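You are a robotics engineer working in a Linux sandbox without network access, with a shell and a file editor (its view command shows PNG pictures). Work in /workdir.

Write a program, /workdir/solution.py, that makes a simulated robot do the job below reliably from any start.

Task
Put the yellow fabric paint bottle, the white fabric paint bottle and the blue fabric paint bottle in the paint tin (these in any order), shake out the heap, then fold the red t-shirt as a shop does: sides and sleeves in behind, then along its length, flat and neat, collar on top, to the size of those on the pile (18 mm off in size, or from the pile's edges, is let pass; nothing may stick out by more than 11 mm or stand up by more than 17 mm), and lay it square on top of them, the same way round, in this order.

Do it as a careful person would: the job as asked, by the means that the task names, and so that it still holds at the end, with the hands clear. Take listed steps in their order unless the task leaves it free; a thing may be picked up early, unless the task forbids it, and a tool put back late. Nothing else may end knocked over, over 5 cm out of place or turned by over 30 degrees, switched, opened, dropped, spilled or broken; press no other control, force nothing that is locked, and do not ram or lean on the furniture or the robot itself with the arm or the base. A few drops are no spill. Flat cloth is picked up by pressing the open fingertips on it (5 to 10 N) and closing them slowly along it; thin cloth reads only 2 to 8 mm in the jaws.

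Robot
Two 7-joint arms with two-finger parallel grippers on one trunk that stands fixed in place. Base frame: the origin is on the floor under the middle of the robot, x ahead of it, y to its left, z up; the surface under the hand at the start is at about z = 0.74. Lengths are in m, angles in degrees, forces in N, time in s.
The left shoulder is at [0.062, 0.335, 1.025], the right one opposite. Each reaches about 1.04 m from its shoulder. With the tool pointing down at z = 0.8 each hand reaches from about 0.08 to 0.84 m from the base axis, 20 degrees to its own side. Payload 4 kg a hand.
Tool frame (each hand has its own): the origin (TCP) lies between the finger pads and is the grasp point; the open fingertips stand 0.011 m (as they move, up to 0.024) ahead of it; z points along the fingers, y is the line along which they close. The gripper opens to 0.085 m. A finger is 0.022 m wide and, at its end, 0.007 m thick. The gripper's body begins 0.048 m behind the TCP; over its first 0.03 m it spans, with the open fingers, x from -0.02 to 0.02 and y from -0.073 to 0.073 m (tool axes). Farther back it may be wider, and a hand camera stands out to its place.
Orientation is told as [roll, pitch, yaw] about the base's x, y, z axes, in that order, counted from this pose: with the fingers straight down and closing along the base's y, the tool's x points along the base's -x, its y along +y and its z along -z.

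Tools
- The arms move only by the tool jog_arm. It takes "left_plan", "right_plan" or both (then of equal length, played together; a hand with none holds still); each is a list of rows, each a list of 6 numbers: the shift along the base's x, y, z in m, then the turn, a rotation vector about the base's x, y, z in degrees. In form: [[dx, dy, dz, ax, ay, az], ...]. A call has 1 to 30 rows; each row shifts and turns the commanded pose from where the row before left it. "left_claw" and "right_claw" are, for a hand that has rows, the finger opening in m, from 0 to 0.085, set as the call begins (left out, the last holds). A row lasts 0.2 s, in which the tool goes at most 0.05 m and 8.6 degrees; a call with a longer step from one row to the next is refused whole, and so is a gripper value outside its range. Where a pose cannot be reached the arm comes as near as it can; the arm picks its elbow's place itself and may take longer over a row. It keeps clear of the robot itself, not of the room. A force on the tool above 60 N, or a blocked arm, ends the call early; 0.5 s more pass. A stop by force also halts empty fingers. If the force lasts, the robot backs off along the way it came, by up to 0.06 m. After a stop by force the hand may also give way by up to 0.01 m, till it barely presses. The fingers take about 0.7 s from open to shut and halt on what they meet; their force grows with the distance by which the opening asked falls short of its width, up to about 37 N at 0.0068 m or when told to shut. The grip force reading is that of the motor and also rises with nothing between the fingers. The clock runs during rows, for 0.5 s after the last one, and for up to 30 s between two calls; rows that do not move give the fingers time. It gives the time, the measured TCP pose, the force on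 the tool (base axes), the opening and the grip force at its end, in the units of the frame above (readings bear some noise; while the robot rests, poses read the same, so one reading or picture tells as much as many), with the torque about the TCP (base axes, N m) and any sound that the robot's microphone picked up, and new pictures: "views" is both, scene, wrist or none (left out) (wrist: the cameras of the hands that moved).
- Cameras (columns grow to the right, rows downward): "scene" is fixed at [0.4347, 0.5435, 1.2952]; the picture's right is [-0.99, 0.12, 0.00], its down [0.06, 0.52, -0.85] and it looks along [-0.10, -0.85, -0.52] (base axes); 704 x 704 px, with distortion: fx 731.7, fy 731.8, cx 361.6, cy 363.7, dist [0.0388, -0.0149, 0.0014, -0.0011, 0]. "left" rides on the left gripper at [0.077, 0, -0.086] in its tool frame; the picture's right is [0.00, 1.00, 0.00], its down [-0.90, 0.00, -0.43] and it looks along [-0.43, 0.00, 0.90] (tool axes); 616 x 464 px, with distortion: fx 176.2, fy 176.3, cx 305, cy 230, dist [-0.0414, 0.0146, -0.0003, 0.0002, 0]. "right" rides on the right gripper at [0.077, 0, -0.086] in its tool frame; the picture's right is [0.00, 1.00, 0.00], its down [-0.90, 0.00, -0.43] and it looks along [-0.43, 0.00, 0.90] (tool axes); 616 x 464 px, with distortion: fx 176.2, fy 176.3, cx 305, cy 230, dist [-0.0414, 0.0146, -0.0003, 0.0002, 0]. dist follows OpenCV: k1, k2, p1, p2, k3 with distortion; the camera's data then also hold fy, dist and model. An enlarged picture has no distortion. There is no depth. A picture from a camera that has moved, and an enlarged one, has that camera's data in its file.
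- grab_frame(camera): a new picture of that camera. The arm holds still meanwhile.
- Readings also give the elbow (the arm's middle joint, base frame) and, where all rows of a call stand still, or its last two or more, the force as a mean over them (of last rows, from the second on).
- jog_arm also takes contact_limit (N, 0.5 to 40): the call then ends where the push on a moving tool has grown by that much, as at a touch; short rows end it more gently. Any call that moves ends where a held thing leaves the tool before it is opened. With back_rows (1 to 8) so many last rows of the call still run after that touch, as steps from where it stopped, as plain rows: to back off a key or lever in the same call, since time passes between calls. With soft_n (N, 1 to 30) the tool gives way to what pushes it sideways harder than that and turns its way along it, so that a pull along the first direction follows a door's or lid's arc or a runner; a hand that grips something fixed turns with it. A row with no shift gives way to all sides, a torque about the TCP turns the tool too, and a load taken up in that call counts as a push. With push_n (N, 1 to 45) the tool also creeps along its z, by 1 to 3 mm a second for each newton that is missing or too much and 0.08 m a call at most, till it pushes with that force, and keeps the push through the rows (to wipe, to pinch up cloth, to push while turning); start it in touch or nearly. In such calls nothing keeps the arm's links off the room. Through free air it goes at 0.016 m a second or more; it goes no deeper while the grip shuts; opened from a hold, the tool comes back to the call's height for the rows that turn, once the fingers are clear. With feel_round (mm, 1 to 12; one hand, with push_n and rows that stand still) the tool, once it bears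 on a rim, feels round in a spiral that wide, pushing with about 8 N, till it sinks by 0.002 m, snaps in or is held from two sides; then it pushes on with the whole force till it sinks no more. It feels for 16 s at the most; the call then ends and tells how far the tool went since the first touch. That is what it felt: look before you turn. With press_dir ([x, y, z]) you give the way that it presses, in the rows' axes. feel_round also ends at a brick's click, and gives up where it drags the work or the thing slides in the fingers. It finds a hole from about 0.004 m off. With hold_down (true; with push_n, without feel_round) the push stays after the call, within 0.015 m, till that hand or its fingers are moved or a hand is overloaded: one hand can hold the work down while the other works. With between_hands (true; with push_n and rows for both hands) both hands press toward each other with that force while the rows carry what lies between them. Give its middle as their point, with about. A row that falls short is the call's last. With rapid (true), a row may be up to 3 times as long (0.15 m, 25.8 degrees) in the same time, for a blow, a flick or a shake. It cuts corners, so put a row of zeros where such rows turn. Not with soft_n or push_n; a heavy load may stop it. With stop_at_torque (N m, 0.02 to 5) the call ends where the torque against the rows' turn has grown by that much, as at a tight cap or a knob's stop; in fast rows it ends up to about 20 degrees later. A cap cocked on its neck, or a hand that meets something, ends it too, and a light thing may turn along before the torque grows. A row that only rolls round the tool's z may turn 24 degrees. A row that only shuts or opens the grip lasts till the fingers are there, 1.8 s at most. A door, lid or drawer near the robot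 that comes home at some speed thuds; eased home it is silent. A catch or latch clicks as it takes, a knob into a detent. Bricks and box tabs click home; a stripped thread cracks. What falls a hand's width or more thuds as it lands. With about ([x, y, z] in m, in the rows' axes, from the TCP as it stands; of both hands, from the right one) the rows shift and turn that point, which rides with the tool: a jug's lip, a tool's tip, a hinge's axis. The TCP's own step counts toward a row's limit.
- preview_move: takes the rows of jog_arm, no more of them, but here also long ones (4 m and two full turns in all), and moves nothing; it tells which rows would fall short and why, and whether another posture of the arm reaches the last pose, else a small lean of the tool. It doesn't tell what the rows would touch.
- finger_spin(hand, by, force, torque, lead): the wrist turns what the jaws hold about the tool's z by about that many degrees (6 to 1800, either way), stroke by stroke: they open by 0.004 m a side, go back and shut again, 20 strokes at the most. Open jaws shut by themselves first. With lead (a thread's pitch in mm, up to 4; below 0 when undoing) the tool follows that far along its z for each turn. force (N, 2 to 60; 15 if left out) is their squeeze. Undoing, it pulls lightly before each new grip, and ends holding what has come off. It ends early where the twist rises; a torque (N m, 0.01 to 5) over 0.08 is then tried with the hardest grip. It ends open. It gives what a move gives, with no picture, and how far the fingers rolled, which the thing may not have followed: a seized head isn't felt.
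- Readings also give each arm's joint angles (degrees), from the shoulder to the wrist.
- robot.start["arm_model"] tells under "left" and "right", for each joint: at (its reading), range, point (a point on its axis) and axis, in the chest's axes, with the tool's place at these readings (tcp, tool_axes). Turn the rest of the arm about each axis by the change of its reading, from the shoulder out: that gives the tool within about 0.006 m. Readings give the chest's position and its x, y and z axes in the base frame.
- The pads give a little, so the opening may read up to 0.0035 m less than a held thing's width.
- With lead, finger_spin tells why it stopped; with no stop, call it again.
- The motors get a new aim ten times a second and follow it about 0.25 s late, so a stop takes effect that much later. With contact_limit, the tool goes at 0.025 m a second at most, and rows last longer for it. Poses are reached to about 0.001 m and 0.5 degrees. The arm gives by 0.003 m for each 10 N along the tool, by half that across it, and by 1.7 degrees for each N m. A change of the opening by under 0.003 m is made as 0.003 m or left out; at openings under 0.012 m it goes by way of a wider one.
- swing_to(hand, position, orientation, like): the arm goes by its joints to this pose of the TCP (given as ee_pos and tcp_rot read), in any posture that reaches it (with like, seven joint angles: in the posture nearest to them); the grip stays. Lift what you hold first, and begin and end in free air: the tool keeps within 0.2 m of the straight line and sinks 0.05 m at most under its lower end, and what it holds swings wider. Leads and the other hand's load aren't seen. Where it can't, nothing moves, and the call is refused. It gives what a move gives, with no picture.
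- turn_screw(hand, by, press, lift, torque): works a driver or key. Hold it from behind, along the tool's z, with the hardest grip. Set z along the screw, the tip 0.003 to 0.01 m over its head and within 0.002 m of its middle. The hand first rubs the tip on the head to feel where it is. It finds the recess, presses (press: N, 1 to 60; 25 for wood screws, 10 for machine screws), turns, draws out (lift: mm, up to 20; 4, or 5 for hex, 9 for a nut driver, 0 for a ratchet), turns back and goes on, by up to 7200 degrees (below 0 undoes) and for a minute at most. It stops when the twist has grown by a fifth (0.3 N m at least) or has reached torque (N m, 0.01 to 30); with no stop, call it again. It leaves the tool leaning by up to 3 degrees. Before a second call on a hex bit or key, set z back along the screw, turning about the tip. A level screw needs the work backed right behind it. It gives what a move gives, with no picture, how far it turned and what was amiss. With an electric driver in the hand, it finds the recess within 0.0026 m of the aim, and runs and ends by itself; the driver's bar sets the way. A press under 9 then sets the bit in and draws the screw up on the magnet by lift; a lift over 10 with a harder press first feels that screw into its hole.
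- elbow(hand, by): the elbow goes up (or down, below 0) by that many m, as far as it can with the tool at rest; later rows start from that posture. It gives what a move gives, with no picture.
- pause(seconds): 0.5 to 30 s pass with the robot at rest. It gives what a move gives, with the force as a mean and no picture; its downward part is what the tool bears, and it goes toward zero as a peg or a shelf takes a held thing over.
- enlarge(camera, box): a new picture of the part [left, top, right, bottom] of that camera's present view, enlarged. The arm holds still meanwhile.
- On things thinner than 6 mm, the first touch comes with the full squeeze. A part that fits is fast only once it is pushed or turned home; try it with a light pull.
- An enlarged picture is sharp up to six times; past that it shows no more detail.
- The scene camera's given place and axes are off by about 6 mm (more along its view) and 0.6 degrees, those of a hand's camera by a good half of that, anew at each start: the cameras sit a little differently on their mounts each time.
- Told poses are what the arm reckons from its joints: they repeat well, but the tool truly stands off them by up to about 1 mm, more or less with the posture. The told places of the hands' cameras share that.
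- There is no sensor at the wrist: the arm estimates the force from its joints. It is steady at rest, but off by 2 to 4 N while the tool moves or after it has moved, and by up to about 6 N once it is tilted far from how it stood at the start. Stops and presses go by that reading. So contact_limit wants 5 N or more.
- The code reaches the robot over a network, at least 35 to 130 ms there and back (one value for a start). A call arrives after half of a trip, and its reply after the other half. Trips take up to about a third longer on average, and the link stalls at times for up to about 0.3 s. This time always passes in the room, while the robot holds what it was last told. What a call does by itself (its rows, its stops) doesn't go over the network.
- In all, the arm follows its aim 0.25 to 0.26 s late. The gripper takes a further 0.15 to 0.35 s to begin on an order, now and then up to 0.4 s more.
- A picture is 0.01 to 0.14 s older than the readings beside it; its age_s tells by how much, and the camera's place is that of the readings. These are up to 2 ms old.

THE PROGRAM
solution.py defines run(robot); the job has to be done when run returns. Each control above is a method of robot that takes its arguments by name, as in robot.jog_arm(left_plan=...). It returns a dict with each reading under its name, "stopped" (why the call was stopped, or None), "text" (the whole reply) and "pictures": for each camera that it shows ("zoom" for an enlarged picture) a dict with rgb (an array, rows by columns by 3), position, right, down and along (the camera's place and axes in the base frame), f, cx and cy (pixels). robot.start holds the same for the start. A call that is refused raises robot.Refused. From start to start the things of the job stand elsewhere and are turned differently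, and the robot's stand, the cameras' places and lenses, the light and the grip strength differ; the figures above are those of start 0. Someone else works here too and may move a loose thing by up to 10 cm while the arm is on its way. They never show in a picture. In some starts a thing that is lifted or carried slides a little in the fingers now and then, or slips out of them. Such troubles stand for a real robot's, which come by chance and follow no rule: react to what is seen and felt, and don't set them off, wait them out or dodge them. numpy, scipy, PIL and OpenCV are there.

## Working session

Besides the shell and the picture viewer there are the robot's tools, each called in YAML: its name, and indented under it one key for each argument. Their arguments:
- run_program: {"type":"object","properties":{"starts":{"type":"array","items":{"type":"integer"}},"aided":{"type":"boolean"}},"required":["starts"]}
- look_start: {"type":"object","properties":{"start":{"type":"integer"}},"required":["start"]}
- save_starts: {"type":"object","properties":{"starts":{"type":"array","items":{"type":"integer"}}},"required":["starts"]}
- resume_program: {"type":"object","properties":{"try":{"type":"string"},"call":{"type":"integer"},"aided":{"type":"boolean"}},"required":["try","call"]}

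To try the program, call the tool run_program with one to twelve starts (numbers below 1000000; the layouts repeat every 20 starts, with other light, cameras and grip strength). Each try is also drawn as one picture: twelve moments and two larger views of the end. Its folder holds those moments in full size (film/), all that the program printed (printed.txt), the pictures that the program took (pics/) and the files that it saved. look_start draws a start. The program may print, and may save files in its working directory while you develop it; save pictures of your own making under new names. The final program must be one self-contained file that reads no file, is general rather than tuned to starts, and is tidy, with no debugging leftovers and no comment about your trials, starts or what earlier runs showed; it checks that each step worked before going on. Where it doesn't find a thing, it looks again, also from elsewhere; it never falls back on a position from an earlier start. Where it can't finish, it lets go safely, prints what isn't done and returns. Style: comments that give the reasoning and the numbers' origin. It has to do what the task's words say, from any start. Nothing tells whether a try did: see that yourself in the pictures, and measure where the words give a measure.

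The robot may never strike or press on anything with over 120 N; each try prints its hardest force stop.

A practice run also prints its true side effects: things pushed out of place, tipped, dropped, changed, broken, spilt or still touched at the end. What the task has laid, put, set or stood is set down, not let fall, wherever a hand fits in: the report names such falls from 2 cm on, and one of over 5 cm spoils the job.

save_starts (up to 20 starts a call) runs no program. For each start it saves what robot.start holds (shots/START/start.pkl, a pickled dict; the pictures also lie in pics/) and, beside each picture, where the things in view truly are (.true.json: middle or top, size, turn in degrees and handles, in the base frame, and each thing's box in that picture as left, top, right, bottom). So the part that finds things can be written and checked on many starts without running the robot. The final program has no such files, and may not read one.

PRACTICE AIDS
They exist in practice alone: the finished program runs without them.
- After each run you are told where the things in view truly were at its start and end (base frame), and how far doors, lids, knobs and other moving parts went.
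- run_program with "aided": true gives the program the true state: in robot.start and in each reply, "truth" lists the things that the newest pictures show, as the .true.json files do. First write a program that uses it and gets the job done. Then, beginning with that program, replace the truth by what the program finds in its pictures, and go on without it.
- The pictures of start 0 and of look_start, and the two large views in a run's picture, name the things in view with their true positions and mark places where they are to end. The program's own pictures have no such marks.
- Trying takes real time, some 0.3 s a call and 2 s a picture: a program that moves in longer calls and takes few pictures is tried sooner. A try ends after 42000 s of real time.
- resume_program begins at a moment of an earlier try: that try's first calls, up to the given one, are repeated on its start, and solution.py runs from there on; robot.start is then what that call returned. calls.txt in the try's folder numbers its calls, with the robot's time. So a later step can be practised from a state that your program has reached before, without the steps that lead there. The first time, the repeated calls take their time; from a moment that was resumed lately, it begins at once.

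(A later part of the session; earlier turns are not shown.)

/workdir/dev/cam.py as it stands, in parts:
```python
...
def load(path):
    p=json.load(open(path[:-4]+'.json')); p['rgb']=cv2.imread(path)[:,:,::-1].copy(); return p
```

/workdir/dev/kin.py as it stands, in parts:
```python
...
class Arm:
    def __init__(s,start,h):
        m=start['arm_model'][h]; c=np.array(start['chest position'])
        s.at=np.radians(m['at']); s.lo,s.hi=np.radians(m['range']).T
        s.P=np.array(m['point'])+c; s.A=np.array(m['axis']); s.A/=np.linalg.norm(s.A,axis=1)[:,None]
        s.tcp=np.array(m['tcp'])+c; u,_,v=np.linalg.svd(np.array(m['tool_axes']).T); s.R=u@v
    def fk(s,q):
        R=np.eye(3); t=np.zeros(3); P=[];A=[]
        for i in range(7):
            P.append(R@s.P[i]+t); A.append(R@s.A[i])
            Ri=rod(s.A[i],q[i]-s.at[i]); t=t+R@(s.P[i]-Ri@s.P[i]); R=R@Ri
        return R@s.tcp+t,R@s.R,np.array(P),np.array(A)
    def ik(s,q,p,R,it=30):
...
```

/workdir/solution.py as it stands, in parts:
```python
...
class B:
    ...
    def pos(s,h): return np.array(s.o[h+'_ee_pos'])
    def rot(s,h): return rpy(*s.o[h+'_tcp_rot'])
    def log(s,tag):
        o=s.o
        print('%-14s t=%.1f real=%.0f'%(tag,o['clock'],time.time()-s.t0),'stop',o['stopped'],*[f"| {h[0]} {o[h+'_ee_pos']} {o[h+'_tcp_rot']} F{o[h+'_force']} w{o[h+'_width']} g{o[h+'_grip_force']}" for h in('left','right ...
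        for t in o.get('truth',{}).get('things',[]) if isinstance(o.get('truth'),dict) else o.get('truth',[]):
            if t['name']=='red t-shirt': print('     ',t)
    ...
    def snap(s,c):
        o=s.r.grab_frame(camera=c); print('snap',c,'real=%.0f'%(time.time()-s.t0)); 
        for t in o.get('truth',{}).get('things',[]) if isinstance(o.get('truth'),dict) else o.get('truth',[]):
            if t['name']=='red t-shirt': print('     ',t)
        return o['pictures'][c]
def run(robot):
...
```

```bash
cd /workdir; cat > dev/mock.py <<'E'
"""Kinematic stand-in for the robot: joint limits, capsule clearances, sim-time count."""
import numpy as np,pickle,copy,sys,json,glob
sys.path.insert(0,'/workdir/dev')
from kin import *
class Refused(Exception): pass
def segd(a,b,c,d):
    t=np.linspace(0,1,12)[:,None]; P=a+(b-a)*t; v=d-c
    s=np.clip((P-c)@v/max(v@v,1e-9),0,1)[:,None]; return np.linalg.norm(P-c-s*v,axis=1).min()
def caps(arm,q):
    t,R,P,A=arm.fk(q); L=lambda *v:t+R@np.array(v)
    return {'col':(P[1]-[0,0,.28],P[1],.055),'upper':(P[1],P[3],.055),'fore':(P[3],P[5],.05),'wrist':(P[5],L(0,0,-.12),.048),
            'grip':(L(0,-.045,-.06),L(0,.045,-.06),.025),'cam':(L(.077,0,-.095),L(.06,0,-.17),.025),'box':(L(-.05,0,-.105),L(-.05,0,-.14),.02),'tip':(L(0,0,-.04),L(0,0,.01),.013)}
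class Mock:
    Refused=Refused
    def __init__(s,start=0,verbose=True):
        s.start=pickle.load(open(f'/workdir/shots/{start}/start.pkl','rb')); s.pics=s.start['pictures']
        s.arm={h:Arm(s.start,h) for h in('left','right')}; s.q={h:a.at.copy() for h,a in s.arm.items()}
        s.w={h:.085 for h in s.arm}; s.t=0; s.n=0; s.truth=[]; s.verbose=verbose; s.issues=[]; s.hook=None
    def reply(s,views=None,hands=()):
        o={'stopped':None,'text':'','clock':round(s.t,1),'pictures':{},'truth':s.truth,'chest position':[0,0,1.025]}
        for h,a in s.arm.items():
            t,R,P,A=a.fk(s.q[h]); o[h+'_ee_pos']=t.round(4).tolist(); o[h+'_tcp_rot']=to_rpy(R).round(1).tolist()
            o[h+'_force']=[0,0,0]; o[h+'_mean force']=[0,0,0]; o[h+'_width']=max(s.w[h],.005); o[h+'_grip_force']=0; o[h+'_joint angles']=np.degrees(s.q[h]).round(1).tolist(); o[h+'_elbow']=P[3].round(3).tolist()
        for c in (['scene'] if views in('both','scene') else [])+(list(hands) if views in('both','wrist') else []): o['pictures'][c]=s.picture(c)
        return o
    def picture(s,c):
        p=dict(s.pics[c])
        if c!='scene':
            t,R=s.arm[c].fk(s.q[c])[:2]; p.update(position=t+R@[.077,0,-.086],right=R[:,1],down=R@[-.903,0,-.43],along=R@[-.43,0,.903])
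        return p
    def clearance(s):
        C={h:caps(a,s.q[h]) for h,a in s.arm.items()}; best=(9,'')
        for n,(a,b,r) in C['left'].items():
            for m,(c,d,u) in C['right'].items(): best=min(best,(segd(a,b,c,d)-r-u,f'L{n}-R{m}'))
        for h in C:
            for n,(a,b,r) in C[h].items():
                if n not in('col','tip'):
                    best=min(best,(min(a[2],b[2])-r-.74+.02,h+n+'-table'),(segd(a,b,np.array([0.02,0,.7]),np.array([0.02,0,1.7]))-r-.03,h+n+'-post'),(1.04-max(a[0],b[0])-r,h+n+'-wall'))
                if n in('wrist','grip','cam'): best=min(best,(segd(a,b,*C[h]['upper'][:2])-r-.055,h+n+'-upper'),(segd(a,b,*C[h]['col'][:2])-r-.055,h+n+'-col'))
        return best
    def jog_arm(s,left_plan=None,right_plan=None,left_claw=None,right_claw=None,views=None,rapid=False,**kw):
        s.n+=1; plans={h:p for h,p in(('left',left_plan),('right',right_plan)) if p is not None}
        N={len(p) for p in plans.values()}; assert len(N)==1 and 1<=max(N)<=30,N; N=max(N)
        k=3 if rapid else 1; assert not(rapid and kw.get('push_n'))
        for h,c in(('left',left_claw),('right',right_claw)):
            if c is not None: assert h in plans and 0<=c<=.085; s.w[h]=c
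        cmd={h:list(s.arm[h].fk(s.q[h])[:2]) for h in plans}; worst=(9,''); err=0; vmax=0
        for i in range(N):
            for h,p in plans.items():
                r=np.array(p[i],float); assert np.linalg.norm(r[:3])<=.05*k+1e-9 and np.linalg.norm(r[3:])<=8.6*k+1e-9,r
                q0=s.q[h]
                for _ in range(2*k):
                    cmd[h]=[cmd[h][0]+r[:3]/2/k,Rot.from_rotvec(r[3:]/2/k,degrees=True).as_matrix()@cmd[h][1]]
                    s.q[h],e=s.arm[h].ik(s.q[h],*cmd[h],it=12); err=max(err,e)
                vmax=max(vmax,np.degrees(abs(s.q[h]-q0)).max()*5)
            worst=min(worst,s.clearance())
            if s.hook: s.hook(s)
        s.t+=N*.2+.6+(1. if N==1 and (left_claw is not None or right_claw is not None) else 0)
        bad=err>.003 or worst[0]<.02
        if bad: s.issues.append((s.n,round(err,3),worst))
        if s.verbose: print(f"{'!!' if bad else '  '}#{s.n} t={s.t:.1f} rows={N} err={err:.3f} v={vmax:.0f} clr={worst[0]:.3f} {worst[1]}",*[h[0]+str(np.degrees(s.q[h]).round().astype(int).tolist()) for h in plans])
        return s.reply(views,plans)
    def swing_to(s,hand,position,orientation,like=None):
        s.q[hand],e=s.arm[hand].ik(np.radians(like) if like is not None else s.q[hand],np.array(position),rpy(*orientation),it=100); s.t+=3; s.n+=1
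        if s.verbose: print('  swing',hand,np.degrees(s.q[hand]).round(),round(e,3))
        return s.reply()
    def pause(s,seconds): s.t+=seconds+.6; s.n+=1; return s.reply()
    def grab_frame(s,camera): s.t+=.1; o=s.reply(); o['pictures'][camera]=s.picture(camera); return o
    def enlarge(s,camera,box): s.t+=.1; o=s.reply(); o['pictures']['zoom']=s.picture(camera); return o
E
cat > dev/base1.py <<'E'
import time, os, json, numpy as np, cv2
from scipy.spatial.transform import Rotation as Rot
R0=np.diag([-1.,1.,-1.]); TABLE=0.74
def rpy(r=0,p=0,y=0): return Rot.from_euler('xyz',[r,p,y],degrees=True).as_matrix()@R0
def to_rpy(R): return Rot.from_matrix(R@R0.T).as_euler('xyz',degrees=True)
def ori(az,tilt=0,spin=0):
    return Rot.from_euler('ZYZ',[az,-tilt,spin],degrees=True).as_matrix()@np.diag([1.,-1,-1])
def tip(w): return 0.011+0.013*(1-(w/0.085)**2.5)
OTHER={'left':'right','right':'left'}
class B:
    def __init__(s,robot):
        s.r=robot; s.o=robot.start; s.t0=time.time(); s.f=open('log.txt','a'); s.sh=None
    def say(s,*a): print(*a,file=s.f,flush=True)
    def pos(s,h): return np.array(s.o[h+'_ee_pos'])
    def rot(s,h): return rpy(*s.o[h+'_tcp_rot'])
    def truth(s,o):
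        for t in o.get('truth') or []:
            if t['name']=='red t-shirt' and t!=s.sh:
                s.sh=t; s.say('      shirt',t['own_corners'],'neck',t['neck'],'open',t['lies_open'],'top',t['top_z'])
    def log(s,tag):
        o=s.o
        s.say('%-8s t=%.1f real=%.0f'%(tag,o['clock'],time.time()-s.t0),o['stopped'] or '',*[f"| {h[0]} {np.round(o[h+'_ee_pos'],3).tolist()} F{o[h+'_force']} w{o[h+'_width']}" for h in('left','right')],*[l for l in o['text'].split('\n') if ':' not in l or 'reach' in l or 'sound' in l])
        s.truth(o)
    def rows(s,h,way,step,turn,n=None):
        p,R=s.pos(h),s.rot(h); out=[]
        for i,(q,Q) in enumerate(way):
            q=p if q is None else np.array(q,float); Q=R if Q is None else Q
            rv=Rot.from_matrix(Q@R.T).as_rotvec(degrees=True)
            k=max(1,int(np.ceil(max(np.linalg.norm(q-p)/step,np.linalg.norm(rv)/turn))))
            if n: k=n[i]
            out.append([list(np.r_[q-p,rv]/k)]*k); p,R=q,Q
        return out
    def go(s,W,step=0.049,tag='go',hold=0,**kw):
        turn=8.5*max(1,step/0.05)
        if step>0.05: kw['rapid']=True
        segs={h:s.rows(h,w,step,turn) for h,w in W.items()}
        if len(W)==2:
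            n=[max(len(a),len(b)) for a,b in zip(segs['left'],segs['right'])]
            segs={h:s.rows(h,w,step,turn,n) for h,w in W.items()}
        plans={h:sum(g,[])+[[0.]*6]*hold for h,g in segs.items()}
        N=len(next(iter(plans.values())))
        for i in range(0,N,30):
            s.o=s.r.jog_arm(**{h+'_plan':[[float(x) for x in r] for r in p[i:i+30]] for h,p in plans.items()},**kw)
            if s.o['stopped']: break
        s.log(tag); return s.o
    def grip(s,W,n=1,**kw):
        for h,w in W.items(): kw[h+'_plan']=[[0]*6]*n; kw[h+'_claw']=w
        s.o=s.r.jog_arm(**kw); s.log('grip'); return s.o
    def snap(s,c,box=None):
        o=s.r.grab_frame(camera=c) if box is None else s.r.enlarge(camera=c,box=box); s.truth(o)
        return o['pictures'][c if box is None else 'zoom']
    def swing(s,h,p,R,like):
        s.o=s.r.swing_to(hand=h,position=[float(x) for x in p],orientation=[float(x) for x in to_rpy(R)],like=like); s.log('swing'); s.say('   ',s.o[h+'_joint angles'])
    def pinch(s,P,w=0.05,n=7,above=0.07):
        W={}
        for h,(xy,R) in P.items():
            p=np.r_[xy[:2],TABLE+0.009]-R[:,2]*tip(w)
            W[h]=[(p+[0,0,above],R),(p,R)]
        s.go(W,tag='topinch',**{h+'_claw':w for h in P})
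        s.o=s.r.jog_arm(**{h+'_plan':[[0]*6]*3 for h in P},push_n=n); s.log('press')
        s.grip({h:0 for h in P},push_n=n,views='wrist')
E
cat > dev/w1.py <<'E'
HANG={'right':([0.58,-0.25,1.5],ori(10,85)),'left':([0.58,-0.2,1.5],ori(-45,85))}
def corners(b): return np.array(b.sh['own_corners'])
def peek(b,h,spin=90):
    b.snap(h); b.snap('scene')
def shake(b,hs,a=0.1,n=2):
    rows=([[0,0,-a,0,0,0],[0]*6,[0,0,a,0,0,0],[0]*6])*n+[[0]*6]*2
    b.o=b.r.jog_arm(**{h+'_plan':rows for h in hs},rapid=True); b.log('shake')
def watch(h):
    return ([0.42,0.0,1.12],ori(-45,85,-90)) if h=='left' else ([0.5,-0.52,1.12],ori(45,85,90))
def low(h):
    return ([0.45,-0.05,0.93],ori(-45,85)) if h=='left' else ([0.5,-0.45,0.93],ori(45,85))
def airgrab(b,h,c):
    R=low(h)[1]; p=c+[0,0,0.018]+R[:,2]*0.004
    b.go({h:[(p-R[:,2]*0.12,R)]},step=0.09,tag='pre',views='wrist',**{h+'_claw':0.085})
    b.go({h:[(p,R)]},tag='in',views='wrist'); b.grip({h:0},views='wrist')
def spread(b,L,x,z=1.25,yc=-0.28):
    m=(b.pos('left')+b.pos('right'))/2; d=b.pos('left')-b.pos('right'); d/=np.linalg.norm(d)
    mid=d+[0,1.3,0]; mid/=np.linalg.norm(mid); c=np.array([x,yc,z]); e=np.array([0,1,0])
    b.go({h:[((m+c)/2+sg*mid*L*0.42,None),(c+sg*e*L/2,ori(az,70))] for h,sg,az in(('left',1,-35),('right',-1,-10))},step=0.07,tag='spread',views='both',hold=2)
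def lay(b,L,x0,x1,yc=-0.28):
    b.go({h:[([x0,yc+sg*L/2,1.1],ori(az,60)),([x1,yc+sg*L/2,0.79],ori(az,30))] for h,sg,az in(('left',1,-35),('right',-1,-10))},tag='lay',views='both')
    b.grip({'left':0.06,'right':0.06})
def survey(b):
    b.go({'left':[(b.pos('left')+[0,0,0.1],None),([0.5,0.1,1.05],ori(-20,10))],'right':[(b.pos('right')+[0,0,0.1],None),([0.52,-0.3,1.1],ori(0,10))]},step=0.09,tag='survey',views='both',left_claw=0.085,right_claw=0.085)
    for box in([150,40,460,273],[170,60,320,173],[290,60,440,173],[170,160,320,273],[290,160,440,273]): b.snap('right',box)
    b.o=b.r.pause(seconds=1); b.log('pause'); b.o=b.r.pause(seconds=1); b.log('pause')
def hang(b,h):
    g=OTHER[h]
    b.go({h:[(b.pos(h)+[0,0,0.2],None),HANG[h]],g:[(None,None),watch(g)]},step=0.08,tag='hang',views='both',hold=3)
def swap(b,h):
    g=OTHER[h]; sg=1 if h=='left' else -1
    b.go({h:[([0.58,-0.22+sg*0.17,1.3],None)],g:[([0.58,-0.22-sg*0.17,1.3],None)]},step=0.08,tag='level')
    b.grip({g:0.085})
    b.go({h:[(None,None),HANG[h]],g:[(b.pos(g)+[-0.03,-sg*0.1,0],None),watch(g)]},step=0.08,tag='hang',views='both',hold=4)
def lowest(b):
    C=corners(b); return C[np.argmin(C[:,2])]
def zooms(b,h):
    b.snap(h,[100,60,516,373])
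def run(robot,S=None):
    b=B(robot); S=int(os.getcwd().split('start')[-1]) if S is None else S
    b.truth(robot.start)
    b.swing('left',[0.45,0.1,1.05],ori(-30,20),[30,20,0,90,0,50,0])
    b.swing('right',[0.48,-0.35,1.0],ori(0,0),[0,25,0,85,0,70,0])
    b.go({'left':[watch('left')]},step=0.09); b.snap('right',[200,80,410,238]); C=corners(b); cen=np.array(b.sh['centre'])
    if S==7:
        b.go({'right':[([cen[0],cen[1],0.83],ori(0,0))]}); b.grip({'right':0})
    else:
        c=C[3 if S==9 else 2]; d=(cen-c)[:2]; d/=np.linalg.norm(d)
        a=(np.degrees(np.arctan2(d[1],d[0]))+90)%180-90
        if S in(2,9): a=(a+180)%180-90
        b.pinch({'right':(c[:2]+d*0.02,ori(0,0,a))})
    hang(b,'right'); zooms(b,'left')
    if S in(0,7,9): shake(b,['right']); peek(b,'left'); zooms(b,'left')
    if S in(5,11):
        b.go({'right':[([0.42,-0.2,1.3],ori(10,70)),([0.8,-0.6,0.85],ori(-20,30))],'left':[([0.4,0.1,1.1],ori(-45,45)),([0.48,-0.2,1.02],ori(-45,15))]},tag='drag',views='both')
        b.snap('left',[150,40,460,273]); c=lowest(b); C=corners(b); p=b.pos('right'); c=C[np.argmax(np.linalg.norm(C-p,axis=1))]; L=np.linalg.norm(c-p)-0.02
        d=(p-c)[:2]; d/=np.linalg.norm(d)
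        b.pinch({'left':(c[:2]+d*0.025,ori(-45,10))})
        b.go({'left':[(b.pos('left')+[0,0,0.15],None)]})
    else:
        c=lowest(b); L=np.linalg.norm(c-b.pos('right'))-0.02; airgrab(b,'left',c)
    if S in(2,7,9,11):
        swap(b,'left'); zooms(b,'right')
        c=lowest(b); L=np.linalg.norm(c-b.pos('left'))-0.02; airgrab(b,'right',c)
    x0,x1=(0.42,0.78) if S in(0,7,11) else (0.78,0.45)
    spread(b,L,x0); shake(b,['left','right'],0.08,1); b.snap('scene'); lay(b,L,x0,x1); survey(b)
E
cat dev/base1.py dev/w1.py > solution.py
cat > /tmp/t.py <<'E'
import sys,os; sys.path[:0]=['/workdir','/workdir/dev']; os.chdir('/tmp')
from mock import *; import solution as so
for S in map(int,sys.argv[1:]):
    m=Mock(S); sh=[t for t in json.load(open(f'/workdir/shots/{S}/pics/000_right.true.json'))['things'] if 'red' in t['name']][0]
    m.truth=m.start['truth']=[sh]
    def hook(s):
        for h in s.arm:
            p=s.arm[h].fk(s.q[h])[0]
            if p[2]>1.45: s.truth=[dict(sh,own_corners=[list(p+[0.02,0.02,-0.58])]*4)]
            if p[0]>0.79 and p[1]<-0.59: s.truth=[dict(sh,own_corners=[[0.42,-0.2,0.742]]*4)]
    m.hook=hook; print('start',S); so.run(m,S)
E
python3 /tmp/t.py 2 11
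```

```text
start 2
  swing left [ 30.   7.  -0. 102.   0.  51.  -1.] 0.0
  swing right [-3. 18.  0. 94. -0. 68.  3.] 0.0
!!#3 t=8.2 rows=8 err=0.014 v=330 clr=0.074 leftwrist-upper l[-24, 35, -87, 145, 160, 63, -46]
  #4 t=10.1 rows=6 err=0.000 v=35 clr=0.074 leftwrist-upper r[-13, 39, 0, 111, 0, 30, 19]
  #5 t=11.3 rows=3 err=0.000 v=0 clr=0.074 leftwrist-upper r[-13, 39, 0, 111, 0, 30, 19]
  #6 t=13.1 rows=1 err=0.000 v=0 clr=0.074 leftwrist-upper r[-13, 39, 0, 111, 0, 30, 19]
!!#7 t=16.5 rows=14 err=0.014 v=57 clr=0.074 leftwrist-upper l[-24, 35, -88, 145, 160, 63, -46] r[-9, -11, -11, 85, -22, 23, 19]
!!#8 t=18.4 rows=6 err=0.009 v=311 clr=0.079 leftwrist-upper l[45, 51, -6, 124, 175, 80, -175]
!!#9 t=19.6 rows=3 err=0.009 v=41 clr=0.157 leftbox-table l[46, 57, -3, 100, 175, 62, -175]
  #10 t=21.4 rows=1 err=0.000 v=0 clr=0.157 leftbox-table l[46, 57, -3, 100, 175, 62, -175]
!!#11 t=23.2 rows=6 err=0.036 v=97 clr=0.173 rightwrist-upper l[18, 7, -21, 105, 175, 15, -175] r[71, -36, 60, 120, -43, -11, 72]
  #12 t=25.0 rows=1 err=0.000 v=0 clr=0.173 rightwrist-upper r[71, -36, 60, 120, -43, -11, 72]
  #13 t=28.4 rows=14 err=0.000 v=55 clr=0.162 leftfore-post l[57, 19, 20, 52, 163, -25, -170] r[79, -89, 71, 101, 19, 49, 150]
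  #14 t=30.3 rows=6 err=0.000 v=55 clr=0.109 rightwrist-upper r[98, -98, 100, 139, -6, -13, 109]
  #15 t=31.5 rows=3 err=0.000 v=37 clr=0.117 rightwrist-upper r[119, -102, 96, 130, -5, -25, 108]
  #16 t=33.3 rows=1 err=0.000 v=0 clr=0.143 rightwrist-upper r[119, -102, 96, 130, -5, -25, 108]
  #17 t=36.3 rows=12 err=0.000 v=195 clr=0.158 rightwrist-upper l[16, 28, -5, 69, 135, -19, -129] r[142, -23, 160, 79, -33, 13, 43]
  #18 t=38.1 rows=6 err=0.000 v=130 clr=0.211 leftwrist-upper l[17, 28, -3, 69, 133, -19, -128] r[142, -23, 162, 79, -35, 13, 45]
  #19 t=41.6 rows=14 err=0.000 v=34 clr=0.097 leftgrip-table l[27, 40, -21, 123, 128, 20, -130] r[109, -42, 143, 133, -22, -16, 61]
  #20 t=43.4 rows=1 err=0.000 v=0 clr=0.097 leftgrip-table l[27, 40, -21, 123, 128, 20, -130] r[109, -42, 143, 133, -22, -16, 61]
  #21 t=45.2 rows=6 err=0.000 v=202 clr=0.084 leftupper-post l[70, 28, 66, 85, 151, -74, -163] r[164, -13, 158, 83, 6, 74, -6]
start 11
  swing left [ 30.   7.  -0. 102.   0.  51.  -1.] 0.0
  swing right [-3. 18.  0. 94. -0. 68.  3.] 0.0
!!#3 t=8.2 rows=8 err=0.013 v=327 clr=0.074 leftwrist-upper l[-24, 36, -88, 145, 159, 63, -45]
  #4 t=11.3 rows=12 err=0.000 v=43 clr=0.074 leftwrist-upper r[15, 37, 12, 116, -15, 28, -73]
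  #5 t=12.5 rows=3 err=0.000 v=0 clr=0.074 leftwrist-upper r[15, 37, 12, 116, -15, 28, -73]
  #6 t=14.3 rows=1 err=0.000 v=0 clr=0.074 leftwrist-upper r[15, 37, 12, 116, -15, 28, -73]
!!#7 t=17.9 rows=15 err=0.014 v=95 clr=0.074 leftwrist-upper l[-24, 36, -88, 145, 159, 63, -45] r[55, -16, 31, 86, 38, 26, -28]
  #8 t=24.0 rows=27 err=0.000 v=204 clr=0.075 leftwrist-upper l[31, 56, -71, 49, 61, 86, -32] r[145, -59, 150, 61, 39, 38, -21]
  #9 t=25.9 rows=6 err=0.000 v=28 clr=0.083 leftgrip-table l[32, 72, -63, 67, 70, 67, -48]
  #10 t=27.1 rows=3 err=0.000 v=0 clr=0.083 leftgrip-table l[32, 72, -63, 67, 70, 67, -48]
  #11 t=28.9 rows=1 err=0.000 v=0 clr=0.083 leftgrip-table l[32, 72, -63, 67, 70, 67, -48]
  #12 t=30.3 rows=4 err=0.000 v=19 clr=0.121 leftgrip-table l[33, 62, -68, 58, 62, 81, -41]
!!#13 t=32.3 rows=7 err=0.070 v=184 clr=0.174 leftwrist-upper l[36, 45, -127, 2, 124, 117, 6] r[147, -14, 137, 54, 23, 88, -23]
  #14 t=34.1 rows=1 err=0.000 v=0 clr=0.175 leftwrist-upper r[147, -14, 137, 54, 23, 88, -23]
!!#15 t=38.1 rows=17 err=0.075 v=429 clr=0.171 rightwrist-upper l[25, 55, -134, 50, 135, 71, -28] r[75, -75, 87, 101, -8, 48, 175]
  #16 t=40.0 rows=6 err=0.000 v=74 clr=0.109 rightwrist-upper r[97, -105, 94, 139, -40, -17, 143]
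  #17 t=41.2 rows=3 err=0.000 v=38 clr=0.086 rightupper-table r[119, -114, 86, 130, -31, -30, 140]
  #18 t=43.0 rows=1 err=0.000 v=0 clr=0.086 rightupper-table r[119, -114, 86, 130, -31, -30, 140]
  #19 t=46.0 rows=12 err=0.000 v=112 clr=0.137 rightwrist-upper l[4, 61, -141, 117, 115, 117, -74] r[-5, -25, 39, 120, -51, 29, 74]
  #20 t=47.8 rows=6 err=0.000 v=125 clr=0.130 rightwrist-upper l[3, 60, -140, 117, 114, 115, -75] r[-6, -25, 39, 120, -52, 30, 75]
  #21 t=51.3 rows=14 err=0.000 v=132 clr=0.097 leftgrip-table l[2, 99, -115, 58, 121, 77, -19] r[142, -62, 146, 71, -133, -28, 160]
  #22 t=53.1 rows=1 err=0.000 v=0 clr=0.097 leftgrip-table l[2, 99, -115, 58, 121, 77, -19] r[142, -62, 146, 71, -133, -28, 160]
  #23 t=55.1 rows=7 err=0.000 v=69 clr=0.147 leftgrip-table l[-6, 68, -120, 82, 79, 117, -63] r[140, -19, 122, 84, -161, -77, 161]
```

```bash
cd /workdir; cat >> dev/base1.py <<'E'
SH={'left':np.array([0.06,0.335,1.025]),'right':np.array([0.06,-0.335,1.025])}
def auto(h,p,along=None,least=0):
    v=np.array(p)-SH[h]; az=np.degrees(np.arctan2(v[1],v[0]))
    if along is not None: az=az+(along-az+90)%180-90
    for t in range(least,86,3):
        R=ori(az,t); w=v-0.309*R[:,2]; d=np.linalg.norm(w)
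        if d>0.69: continue
        e=np.degrees(np.arctan2(w[2],np.hypot(*w[:2]))-np.arccos(np.clip((d*d+.314**2-.42**2)/(2*d*.314),-1,1)))
        if 90-t+e<100: return R
    return auto(h,p,None,least) if along is not None else R
def wp(h,p,least=0): return (np.array(p,float),auto(h,p,least=least))
def project(p,P):
    P=np.asarray(P,float)-np.asarray(p['position'])
    z=P@np.asarray(p['along']); zz=np.where(z>1e-3,z,1e-3)
    x=P@np.asarray(p['right'])/zz; y=P@np.asarray(p['down'])/zz
    d=p.get('dist'); bad=z<=1e-3
    if d is not None and len(d):
        k1,k2,p1,p2,k3=d; r2=x*x+y*y; bad=bad|(r2>6)
        f=1+k1*r2+k2*r2*r2+k3*r2**3
        x,y=x*f+2*p1*x*y+p2*(r2+2*x*x),y*f+p1*(r2+2*y*y)+2*p2*x*y
    uv=np.stack([p['cx']+p['f']*x,p['cy']+p.get('fy',p['f'])*y],-1); uv[bad]=-1e4
    return uv
def red(rgb):
    r,g,b=np.moveaxis(cv2.GaussianBlur(rgb,(3,3),0).astype(np.float32),-1,0)
    return (r>1.45*g+4)&(g-b<0.22*(r-b))&(r>1.3*b)
def red_points(p,z=0.745):
    X,Y=np.meshgrid(np.arange(0.2,1.0,0.003),np.arange(-0.8,0.3,0.003),indexing='ij')
    uv=project(p,np.stack([X,Y,0*X+z],-1)).astype(np.float32)
    m=cv2.remap(red(p['rgb']).astype(np.uint8),uv[...,0],uv[...,1],cv2.INTER_NEAREST)
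    m=cv2.morphologyEx(m,cv2.MORPH_OPEN,np.ones((3,3),np.uint8))
    n,lab,st,_=cv2.connectedComponentsWithStats(m); m=lab==1+np.argmax(st[1:,4]) if n>1 else m>0
    return np.c_[X[m],Y[m]]
E
cat > dev/w1.py <<'E'
def corners(b): return np.array(b.sh['own_corners'])
def shake(b,hs,a=0.1,n=2):
    rows=([[0,0,-a,0,0,0],[0]*6,[0,0,a,0,0,0],[0]*6])*n+[[0]*6]*2
    b.o=b.r.jog_arm(**{h+'_plan':rows for h in hs},rapid=True); b.log('shake')
HANG={'right':[0.62,-0.08,1.40],'left':[0.5,-0.28,1.40]}
END={'right':[0.72,-0.66,0.86],'left':[0.82,0.18,0.86]}
WATCH={'left':([0.62,0.42,1.12],ori(-50,55)),'right':([0.55,-0.65,1.12],ori(30,45))}
LOOK={'left':([0.64,-0.08,1.0],ori(-35,25)),'right':([0.55,-0.3,1.03],ori(0,5))}
def hang(b,h,sh):
    g=OTHER[h]; sg=1 if g=='left' else -1
    b.go({h:[(b.pos(h)+[0,0,0.12],None),wp(h,HANG[h])],g:[(b.pos(g)+[0,sg*0.05,0.1],None),WATCH[g]]},step=0.08,tag='hang',views='both',hold=2)
    if sh: shake(b,[h]); b.snap(g)
def tail(b,h,Lh):
    g=OTHER[h]; p0=np.array(HANG[h]); p1=np.array(END[h]); d=(p1-p0)[:2]; d/=np.linalg.norm(d)
    p1[:2]=p0[:2]+d*min(Lh+0.06,np.linalg.norm((p1-p0)[:2])); pa=p0.copy(); pa[2]=min(1.40,TABLE+Lh+0.03)
    b.go({h:[wp(h,pa),wp(h,p1)],g:[(None,None),LOOK[g]]},tag='drag',views='both')
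    b.snap(g,[150,40,460,273]); P=red_points(b.o['pictures'][g])
    s=np.linalg.norm(P-p1[:2],axis=1); t=P[s.argmax()]; c=P[np.linalg.norm(P-t,axis=1)<0.04].mean(0)
    b.say('tail',t,c,s.max()); return c,np.linalg.norm(np.r_[c,TABLE]-p1)
def hanglen(b,h): return max(0.3,b.pos(h)[2]-corners(b)[:,2].min())
def grab(b,P):
    b.pinch({h:(c,auto(h,np.r_[c[:2],0.76],a)) for h,(c,a) in P.items()})
def lay(b,L,x0,x1,yc=-0.28,H=1.27):
    S=(('left',1),('right',-1)); m=(b.pos('left')+b.pos('right'))/2; d=b.pos('left')-b.pos('right'); n=np.linalg.norm(d)
    mid=d/n+[0,1.,0]; mid[2]=0; mid/=np.linalg.norm(mid); m=(m+[x0,yc,0])/2; m[2]=1.0
    b.go({h:[wp(h,m+sg*mid*(L+n)/4*0.95),wp(h,[x0,yc+sg*L/2,H])] for h,sg in S},step=0.07,tag='spread',views='both',hold=1)
    shake(b,['left','right'],0.08,1); b.snap('scene')
    b.go({h:[wp(h,[x0+(x1-x0)*0.35,yc+sg*L/2,1.03]),wp(h,[x0+(x1-x0)*0.85,yc+sg*L/2,0.82]),wp(h,[x1,yc+sg*L/2,0.78])] for h,sg in S},tag='lay',views='both')
    b.grip({'left':0.06,'right':0.06})
    b.go({'left':[(b.pos('left')+[0,0,0.1],None),wp('left',[0.55,0.15,1.05])],'right':[(b.pos('right')+[0,0,0.1],None),([0.55,-0.3,1.1],ori(0,10))]},step=0.09,tag='survey',views='both',left_claw=0.085,right_claw=0.085)
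    for box in([150,40,460,273],[170,60,320,173],[290,60,440,173],[170,160,320,273],[290,160,440,273]): b.snap('right',box)
def inward(b,c,r=0.02):
    d=(np.array(b.sh['centre'])-c)[:2]; return c[:2]+r*d/np.linalg.norm(d)
def pair(b,i,j):
    C=corners(b); a,c=(C[i],C[j]) if C[i][1]-0.3*C[i][0]>C[j][1]-0.3*C[j][0] else (C[j],C[i])
    if np.linalg.norm(a[:2]-SH['left'][:2])>0.93: a,c=c,a
    grab(b,{'left':(inward(b,a),None),'right':(inward(b,c),None)})
def run(robot,S=None):
    b=B(robot); S=int(os.getcwd().split('start')[-1]) if S is None else S
    b.truth(robot.start)
    b.swing('left',*wp('left',[0.55,0.2,1.05]),[30,20,0,90,0,50,0])
    b.swing('right',[0.48,-0.35,1.0],ori(0,0),[0,25,0,85,0,70,0])
    b.snap('right',[200,80,410,238]); C=corners(b); cen=np.array(b.sh['centre'])
    if S==11:
        pair(b,2,3); lay(b,0.48,0.42,0.78); pair(b,0,1); lay(b,0.30,0.75,0.3); return
    if S==7:
        b.go({'right':[([cen[0],cen[1],0.83],ori(0,0))]}); b.grip({'right':0})
    else:
        c=C[2]; d=cen-c; grab(b,{'right':(inward(b,c),np.degrees(np.arctan2(d[1],d[0])))})
    hang(b,'right',S!=2); c,L=tail(b,'right',hanglen(b,'right'))
    if S==0: c=inward(b,corners(b)[3]); L=0.48
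    grab(b,{'left':(c,None)})
    if S in(7,5):
        b.grip({'right':0.085}); hang(b,'left',True); c,L=tail(b,'left',hanglen(b,'left')); grab(b,{'right':(c,None)})
    if S==0: lay(b,L,0.42,0.78); return
    lay(b,L,*((0.42,0.75) if S in(2,7) else (0.78,0.45)))
    if S==2: pair(b,2,3); lay(b,0.5,0.42,0.78)
    if S==9: pair(b,0,1); lay(b,0.30,0.75,0.3)
E
cat dev/base1.py dev/w1.py > solution.py
cat > /tmp/t.py <<'E'
import sys,os; sys.path[:0]=['/workdir','/workdir/dev']; os.chdir('/tmp')
from mock import *; import solution as so
for S in map(int,sys.argv[1:]):
    m=Mock(S); sh=[t for t in json.load(open(f'/workdir/shots/{S}/pics/000_right.true.json'))['things'] if 'red' in t['name']][0]
    m.truth=m.start['truth']=[sh]
    def hook(s):
        for h in s.arm:
            p=s.arm[h].fk(s.q[h])[0]
            if p[2]>1.39: s.truth=[dict(sh,own_corners=[list(p+[0.02,0.02,-0.58])]*4)]
        if s.w['left']==0.06: s.truth=[dict(sh,own_corners=[[0.33,-0.12,.74],[0.35,-0.45,.74],[0.75,-0.03,.74],[0.72,-0.53,.74]])]
    def rp(p):
        return np.array([[0.63,-0.12] if m.w['right']==0 and m.w['left']>0 else [0.52,-0.26]]*2)
    so.red_points=rp
    m.hook=hook; print('start',S); so.run(m,S)
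E
python3 /tmp/t.py 5 11; python3 /tmp/t.py 0 2 7 9 | grep -E '!!|start'
```

```text
start 5
  swing left [18. 27.  6. 70. -3. 83.  3.] 0.0
  swing right [-3. 18.  0. 94. -0. 68.  3.] 0.0
  #3 t=9.5 rows=14 err=0.000 v=32 clr=0.085 rightgrip-table r[-4, 41, -16, 111, 21, 32, 68]
  #4 t=10.7 rows=3 err=0.000 v=0 clr=0.085 rightgrip-table r[-4, 41, -16, 111, 21, 32, 68]
  #5 t=12.5 rows=1 err=0.000 v=0 clr=0.085 rightgrip-table r[-4, 41, -16, 111, 21, 32, 68]
  #6 t=15.5 rows=12 err=0.000 v=75 clr=0.145 rightgrip-table l[-37, 27, -3, 82, -56, 75, 103] r[12, 15, -20, 44, 9, 70, -3]
  #7 t=18.1 rows=10 err=0.000 v=134 clr=0.211 rightwrist-upper r[12, 15, -21, 44, 9, 70, -4]
  #8 t=22.4 rows=18 err=0.000 v=47 clr=0.174 rightgrip-table l[42, 40, 15, 62, -13, 54, 7] r[-27, 61, 0, 42, 0, 65, 0]
  #9 t=24.3 rows=6 err=0.000 v=34 clr=0.084 leftgrip-table l[43, 66, 13, 47, -14, 59, 7]
  #10 t=25.5 rows=3 err=0.000 v=0 clr=0.084 leftgrip-table l[43, 66, 13, 47, -14, 59, 7]
  #11 t=27.3 rows=1 err=0.000 v=0 clr=0.084 leftgrip-table l[43, 66, 13, 47, -14, 59, 7]
  #12 t=29.1 rows=1 err=0.000 v=0 clr=0.084 leftgrip-table r[-27, 61, 0, 42, 0, 65, 0]
  #13 t=31.9 rows=11 err=0.001 v=166 clr=0.138 leftfore-post l[59, 25, 12, 43, -10, 47, 5] r[-74, 35, -36, 67, -25, 72, 81]
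  #14 t=34.5 rows=10 err=0.000 v=121 clr=0.138 leftfore-post l[59, 25, 12, 43, -10, 47, 5]
  #15 t=38.8 rows=18 err=0.000 v=37 clr=0.137 leftfore-post l[18, 60, 19, 48, -21, 54, 10] r[-12, 24, -23, 81, 11, 72, -12]
  #16 t=40.9 rows=7 err=0.000 v=26 clr=0.085 rightgrip-table r[-4, 44, -19, 102, 21, 37, -18]
  #17 t=42.1 rows=3 err=0.000 v=0 clr=0.085 rightgrip-table r[-4, 44, -19, 102, 21, 37, -18]
  #18 t=43.9 rows=1 err=0.000 v=0 clr=0.085 rightgrip-table r[-4, 44, -19, 102, 21, 37, -18]
  #19 t=46.7 rows=11 err=0.000 v=72 clr=0.131 rightgrip-table l[33, 33, 19, 47, -18, 45, 9] r[-25, 31, -18, 46, 14, 53, -6]
  #20 t=48.5 rows=6 err=0.000 v=85 clr=0.211 rightwrist-upper l[33, 33, 19, 47, -19, 45, 9] r[-25, 31, -18, 46, 14, 53, -6]
  #21 t=52.0 rows=14 err=0.000 v=65 clr=0.095 leftgrip-table l[49, 46, 13, 92, -14, 44, 12] r[-38, 41, -12, 105, 14, 36, -11]
  #22 t=53.8 rows=1 err=0.000 v=0 clr=0.095 leftgrip-table l[49, 46, 13, 92, -14, 44, 12] r[-38, 41, -12, 105, 14, 36, -11]
  #23 t=55.6 rows=6 err=0.000 v=52 clr=0.145 leftgrip-table l[33, 30, 24, 66, -12, 85, 9] r[-16, 20, -29, 76, 12, 77, -13]
start 11
  swing left [18. 28.  6. 70. -3. 83.  3.] 0.0
  swing right [-3. 18.  0. 94. -0. 68.  3.] 0.0
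  #3 t=9.3 rows=13 err=0.000 v=45 clr=0.020 Lcam-Rwrist l[56, 66, -4, 46, 5, 59, -2] r[-9, 42, 3, 103, -3, 35, 4]
  #4 t=10.5 rows=3 err=0.000 v=0 clr=0.020 Lcam-Rwrist l[56, 66, -4, 46, 5, 59, -2] r[-9, 42, 3, 103, -3, 35, 4]
  #5 t=12.3 rows=1 err=0.000 v=0 clr=0.020 Lcam-Rwrist l[56, 66, -4, 46, 5, 59, -2] r[-9, 42, 3, 103, -3, 35, 4]
  #6 t=14.9 rows=10 err=0.000 v=47 clr=0.047 Lcam-Rgrip l[44, 20, -3, 43, 1, 99, 0] r[-18, 5, 11, 62, -2, 98, 2]
  #7 t=16.7 rows=6 err=0.000 v=107 clr=0.186 leftfore-post l[44, 20, -3, 43, 1, 99, 0] r[-18, 5, 12, 62, -2, 98, 2]
  #8 t=20.2 rows=14 err=0.000 v=40 clr=0.090 leftgrip-table l[28, 69, 2, 43, -2, 44, 1] r[-13, 66, 6, 44, -7, 58, 4]
  #9 t=22.0 rows=1 err=0.000 v=0 clr=0.090 leftgrip-table l[28, 69, 2, 43, -2, 44, 1] r[-13, 66, 6, 44, -7, 58, 4]
  #10 t=24.0 rows=7 err=0.000 v=81 clr=0.140 leftgrip-table l[22, 30, 3, 66, -1, 84, 2] r[6, 17, 3, 77, 0, 76, -3]
  #11 t=27.3 rows=11 err=0.000 v=37 clr=0.085 rightgrip-table l[55, 50, -7, 85, 8, 46, -6] r[-16, 33, 5, 129, -9, 18, 11]
  #12 t=28.5 rows=3 err=0.000 v=0 clr=0.085 rightgrip-table l[55, 50, -7, 85, 8, 46, -6] r[-16, 33, 5, 129, -9, 18, 11]
  #13 t=30.3 rows=1 err=0.000 v=0 clr=0.085 rightgrip-table l[55, 50, -7, 85, 8, 46, -6] r[-16, 33, 5, 129, -9, 18, 11]
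  #14 t=33.1 rows=11 err=0.000 v=66 clr=0.130 leftgrip-table l[32, 35, -3, 47, 3, 35, -1] r[-5, 27, 8, 44, -6, 67, 3]
  #15 t=34.9 rows=6 err=0.000 v=94 clr=0.196 Lgrip-Rgrip l[32, 35, -3, 47, 3, 35, -1] r[-5, 27, 8, 44, -6, 67, 3]
  #16 t=38.6 rows=15 err=0.000 v=59 clr=0.095 leftgrip-table l[57, 46, -8, 90, 9, 44, -7] r[-19, 28, 5, 141, -11, 12, 12]
  #17 t=40.4 rows=1 err=0.000 v=0 clr=0.095 leftgrip-table l[57, 46, -8, 90, 9, 44, -7] r[-19, 28, 5, 141, -11, 12, 12]
  #18 t=42.4 rows=7 err=0.000 v=70 clr=0.109 rightwrist-upper l[22, 30, 3, 66, -2, 84, 2] r[5, 17, 2, 77, 0, 76, -3]
start 0
start 2
start 7
start 9
```

```bash
cd /workdir; python3 - <<'E'
s=open('dev/base1.py').read()
s=s.replace("""        s.o=s.r.jog_arm(**{h+'_plan':[[0]*6]*3 for h in P},push_n=n); s.log('press')
        s.grip({h:0 for h in P},push_n=n,views='wrist')
""","""        try:
            s.o=s.r.jog_arm(**{h+'_plan':[[0]*6]*3 for h in P},push_n=n); s.log('press')
            s.grip({h:0 for h in P},push_n=n,views='wrist')
        except s.r.Refused as e:
            s.say('refused',e)
            for h in P:
                s.o=s.r.jog_arm(**{h+'_plan':[[0]*6]*3},push_n=n); s.log('press')
                s.grip({h:0},push_n=n,views='wrist')
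""")
open('dev/base1.py','w').write(s)
s=open('dev/w1.py').read()
s=s.replace("0.42,0.78","0.34,0.80").replace("(0.42,0.75)","(0.34,0.76)").replace("yc=-0.28,H=1.27","yc=-0.3,H=1.25").replace("*0.35,yc+sg*L/2,1.03","*0.15,yc+sg*L/2,1.13").replace("*0.85,yc+sg*L/2,0.82","*0.9,yc+sg*L/2,0.82").replace("0.75,0.3)","0.78,0.28)")
open('dev/w1.py','w').write(s)
E
cat dev/base1.py dev/w1.py > solution.py; python3 /tmp/t.py 0 2 5 7 9 11| grep -E '!!|start'
```

```text
start 0
start 2
start 5
start 7
start 9
start 11
```

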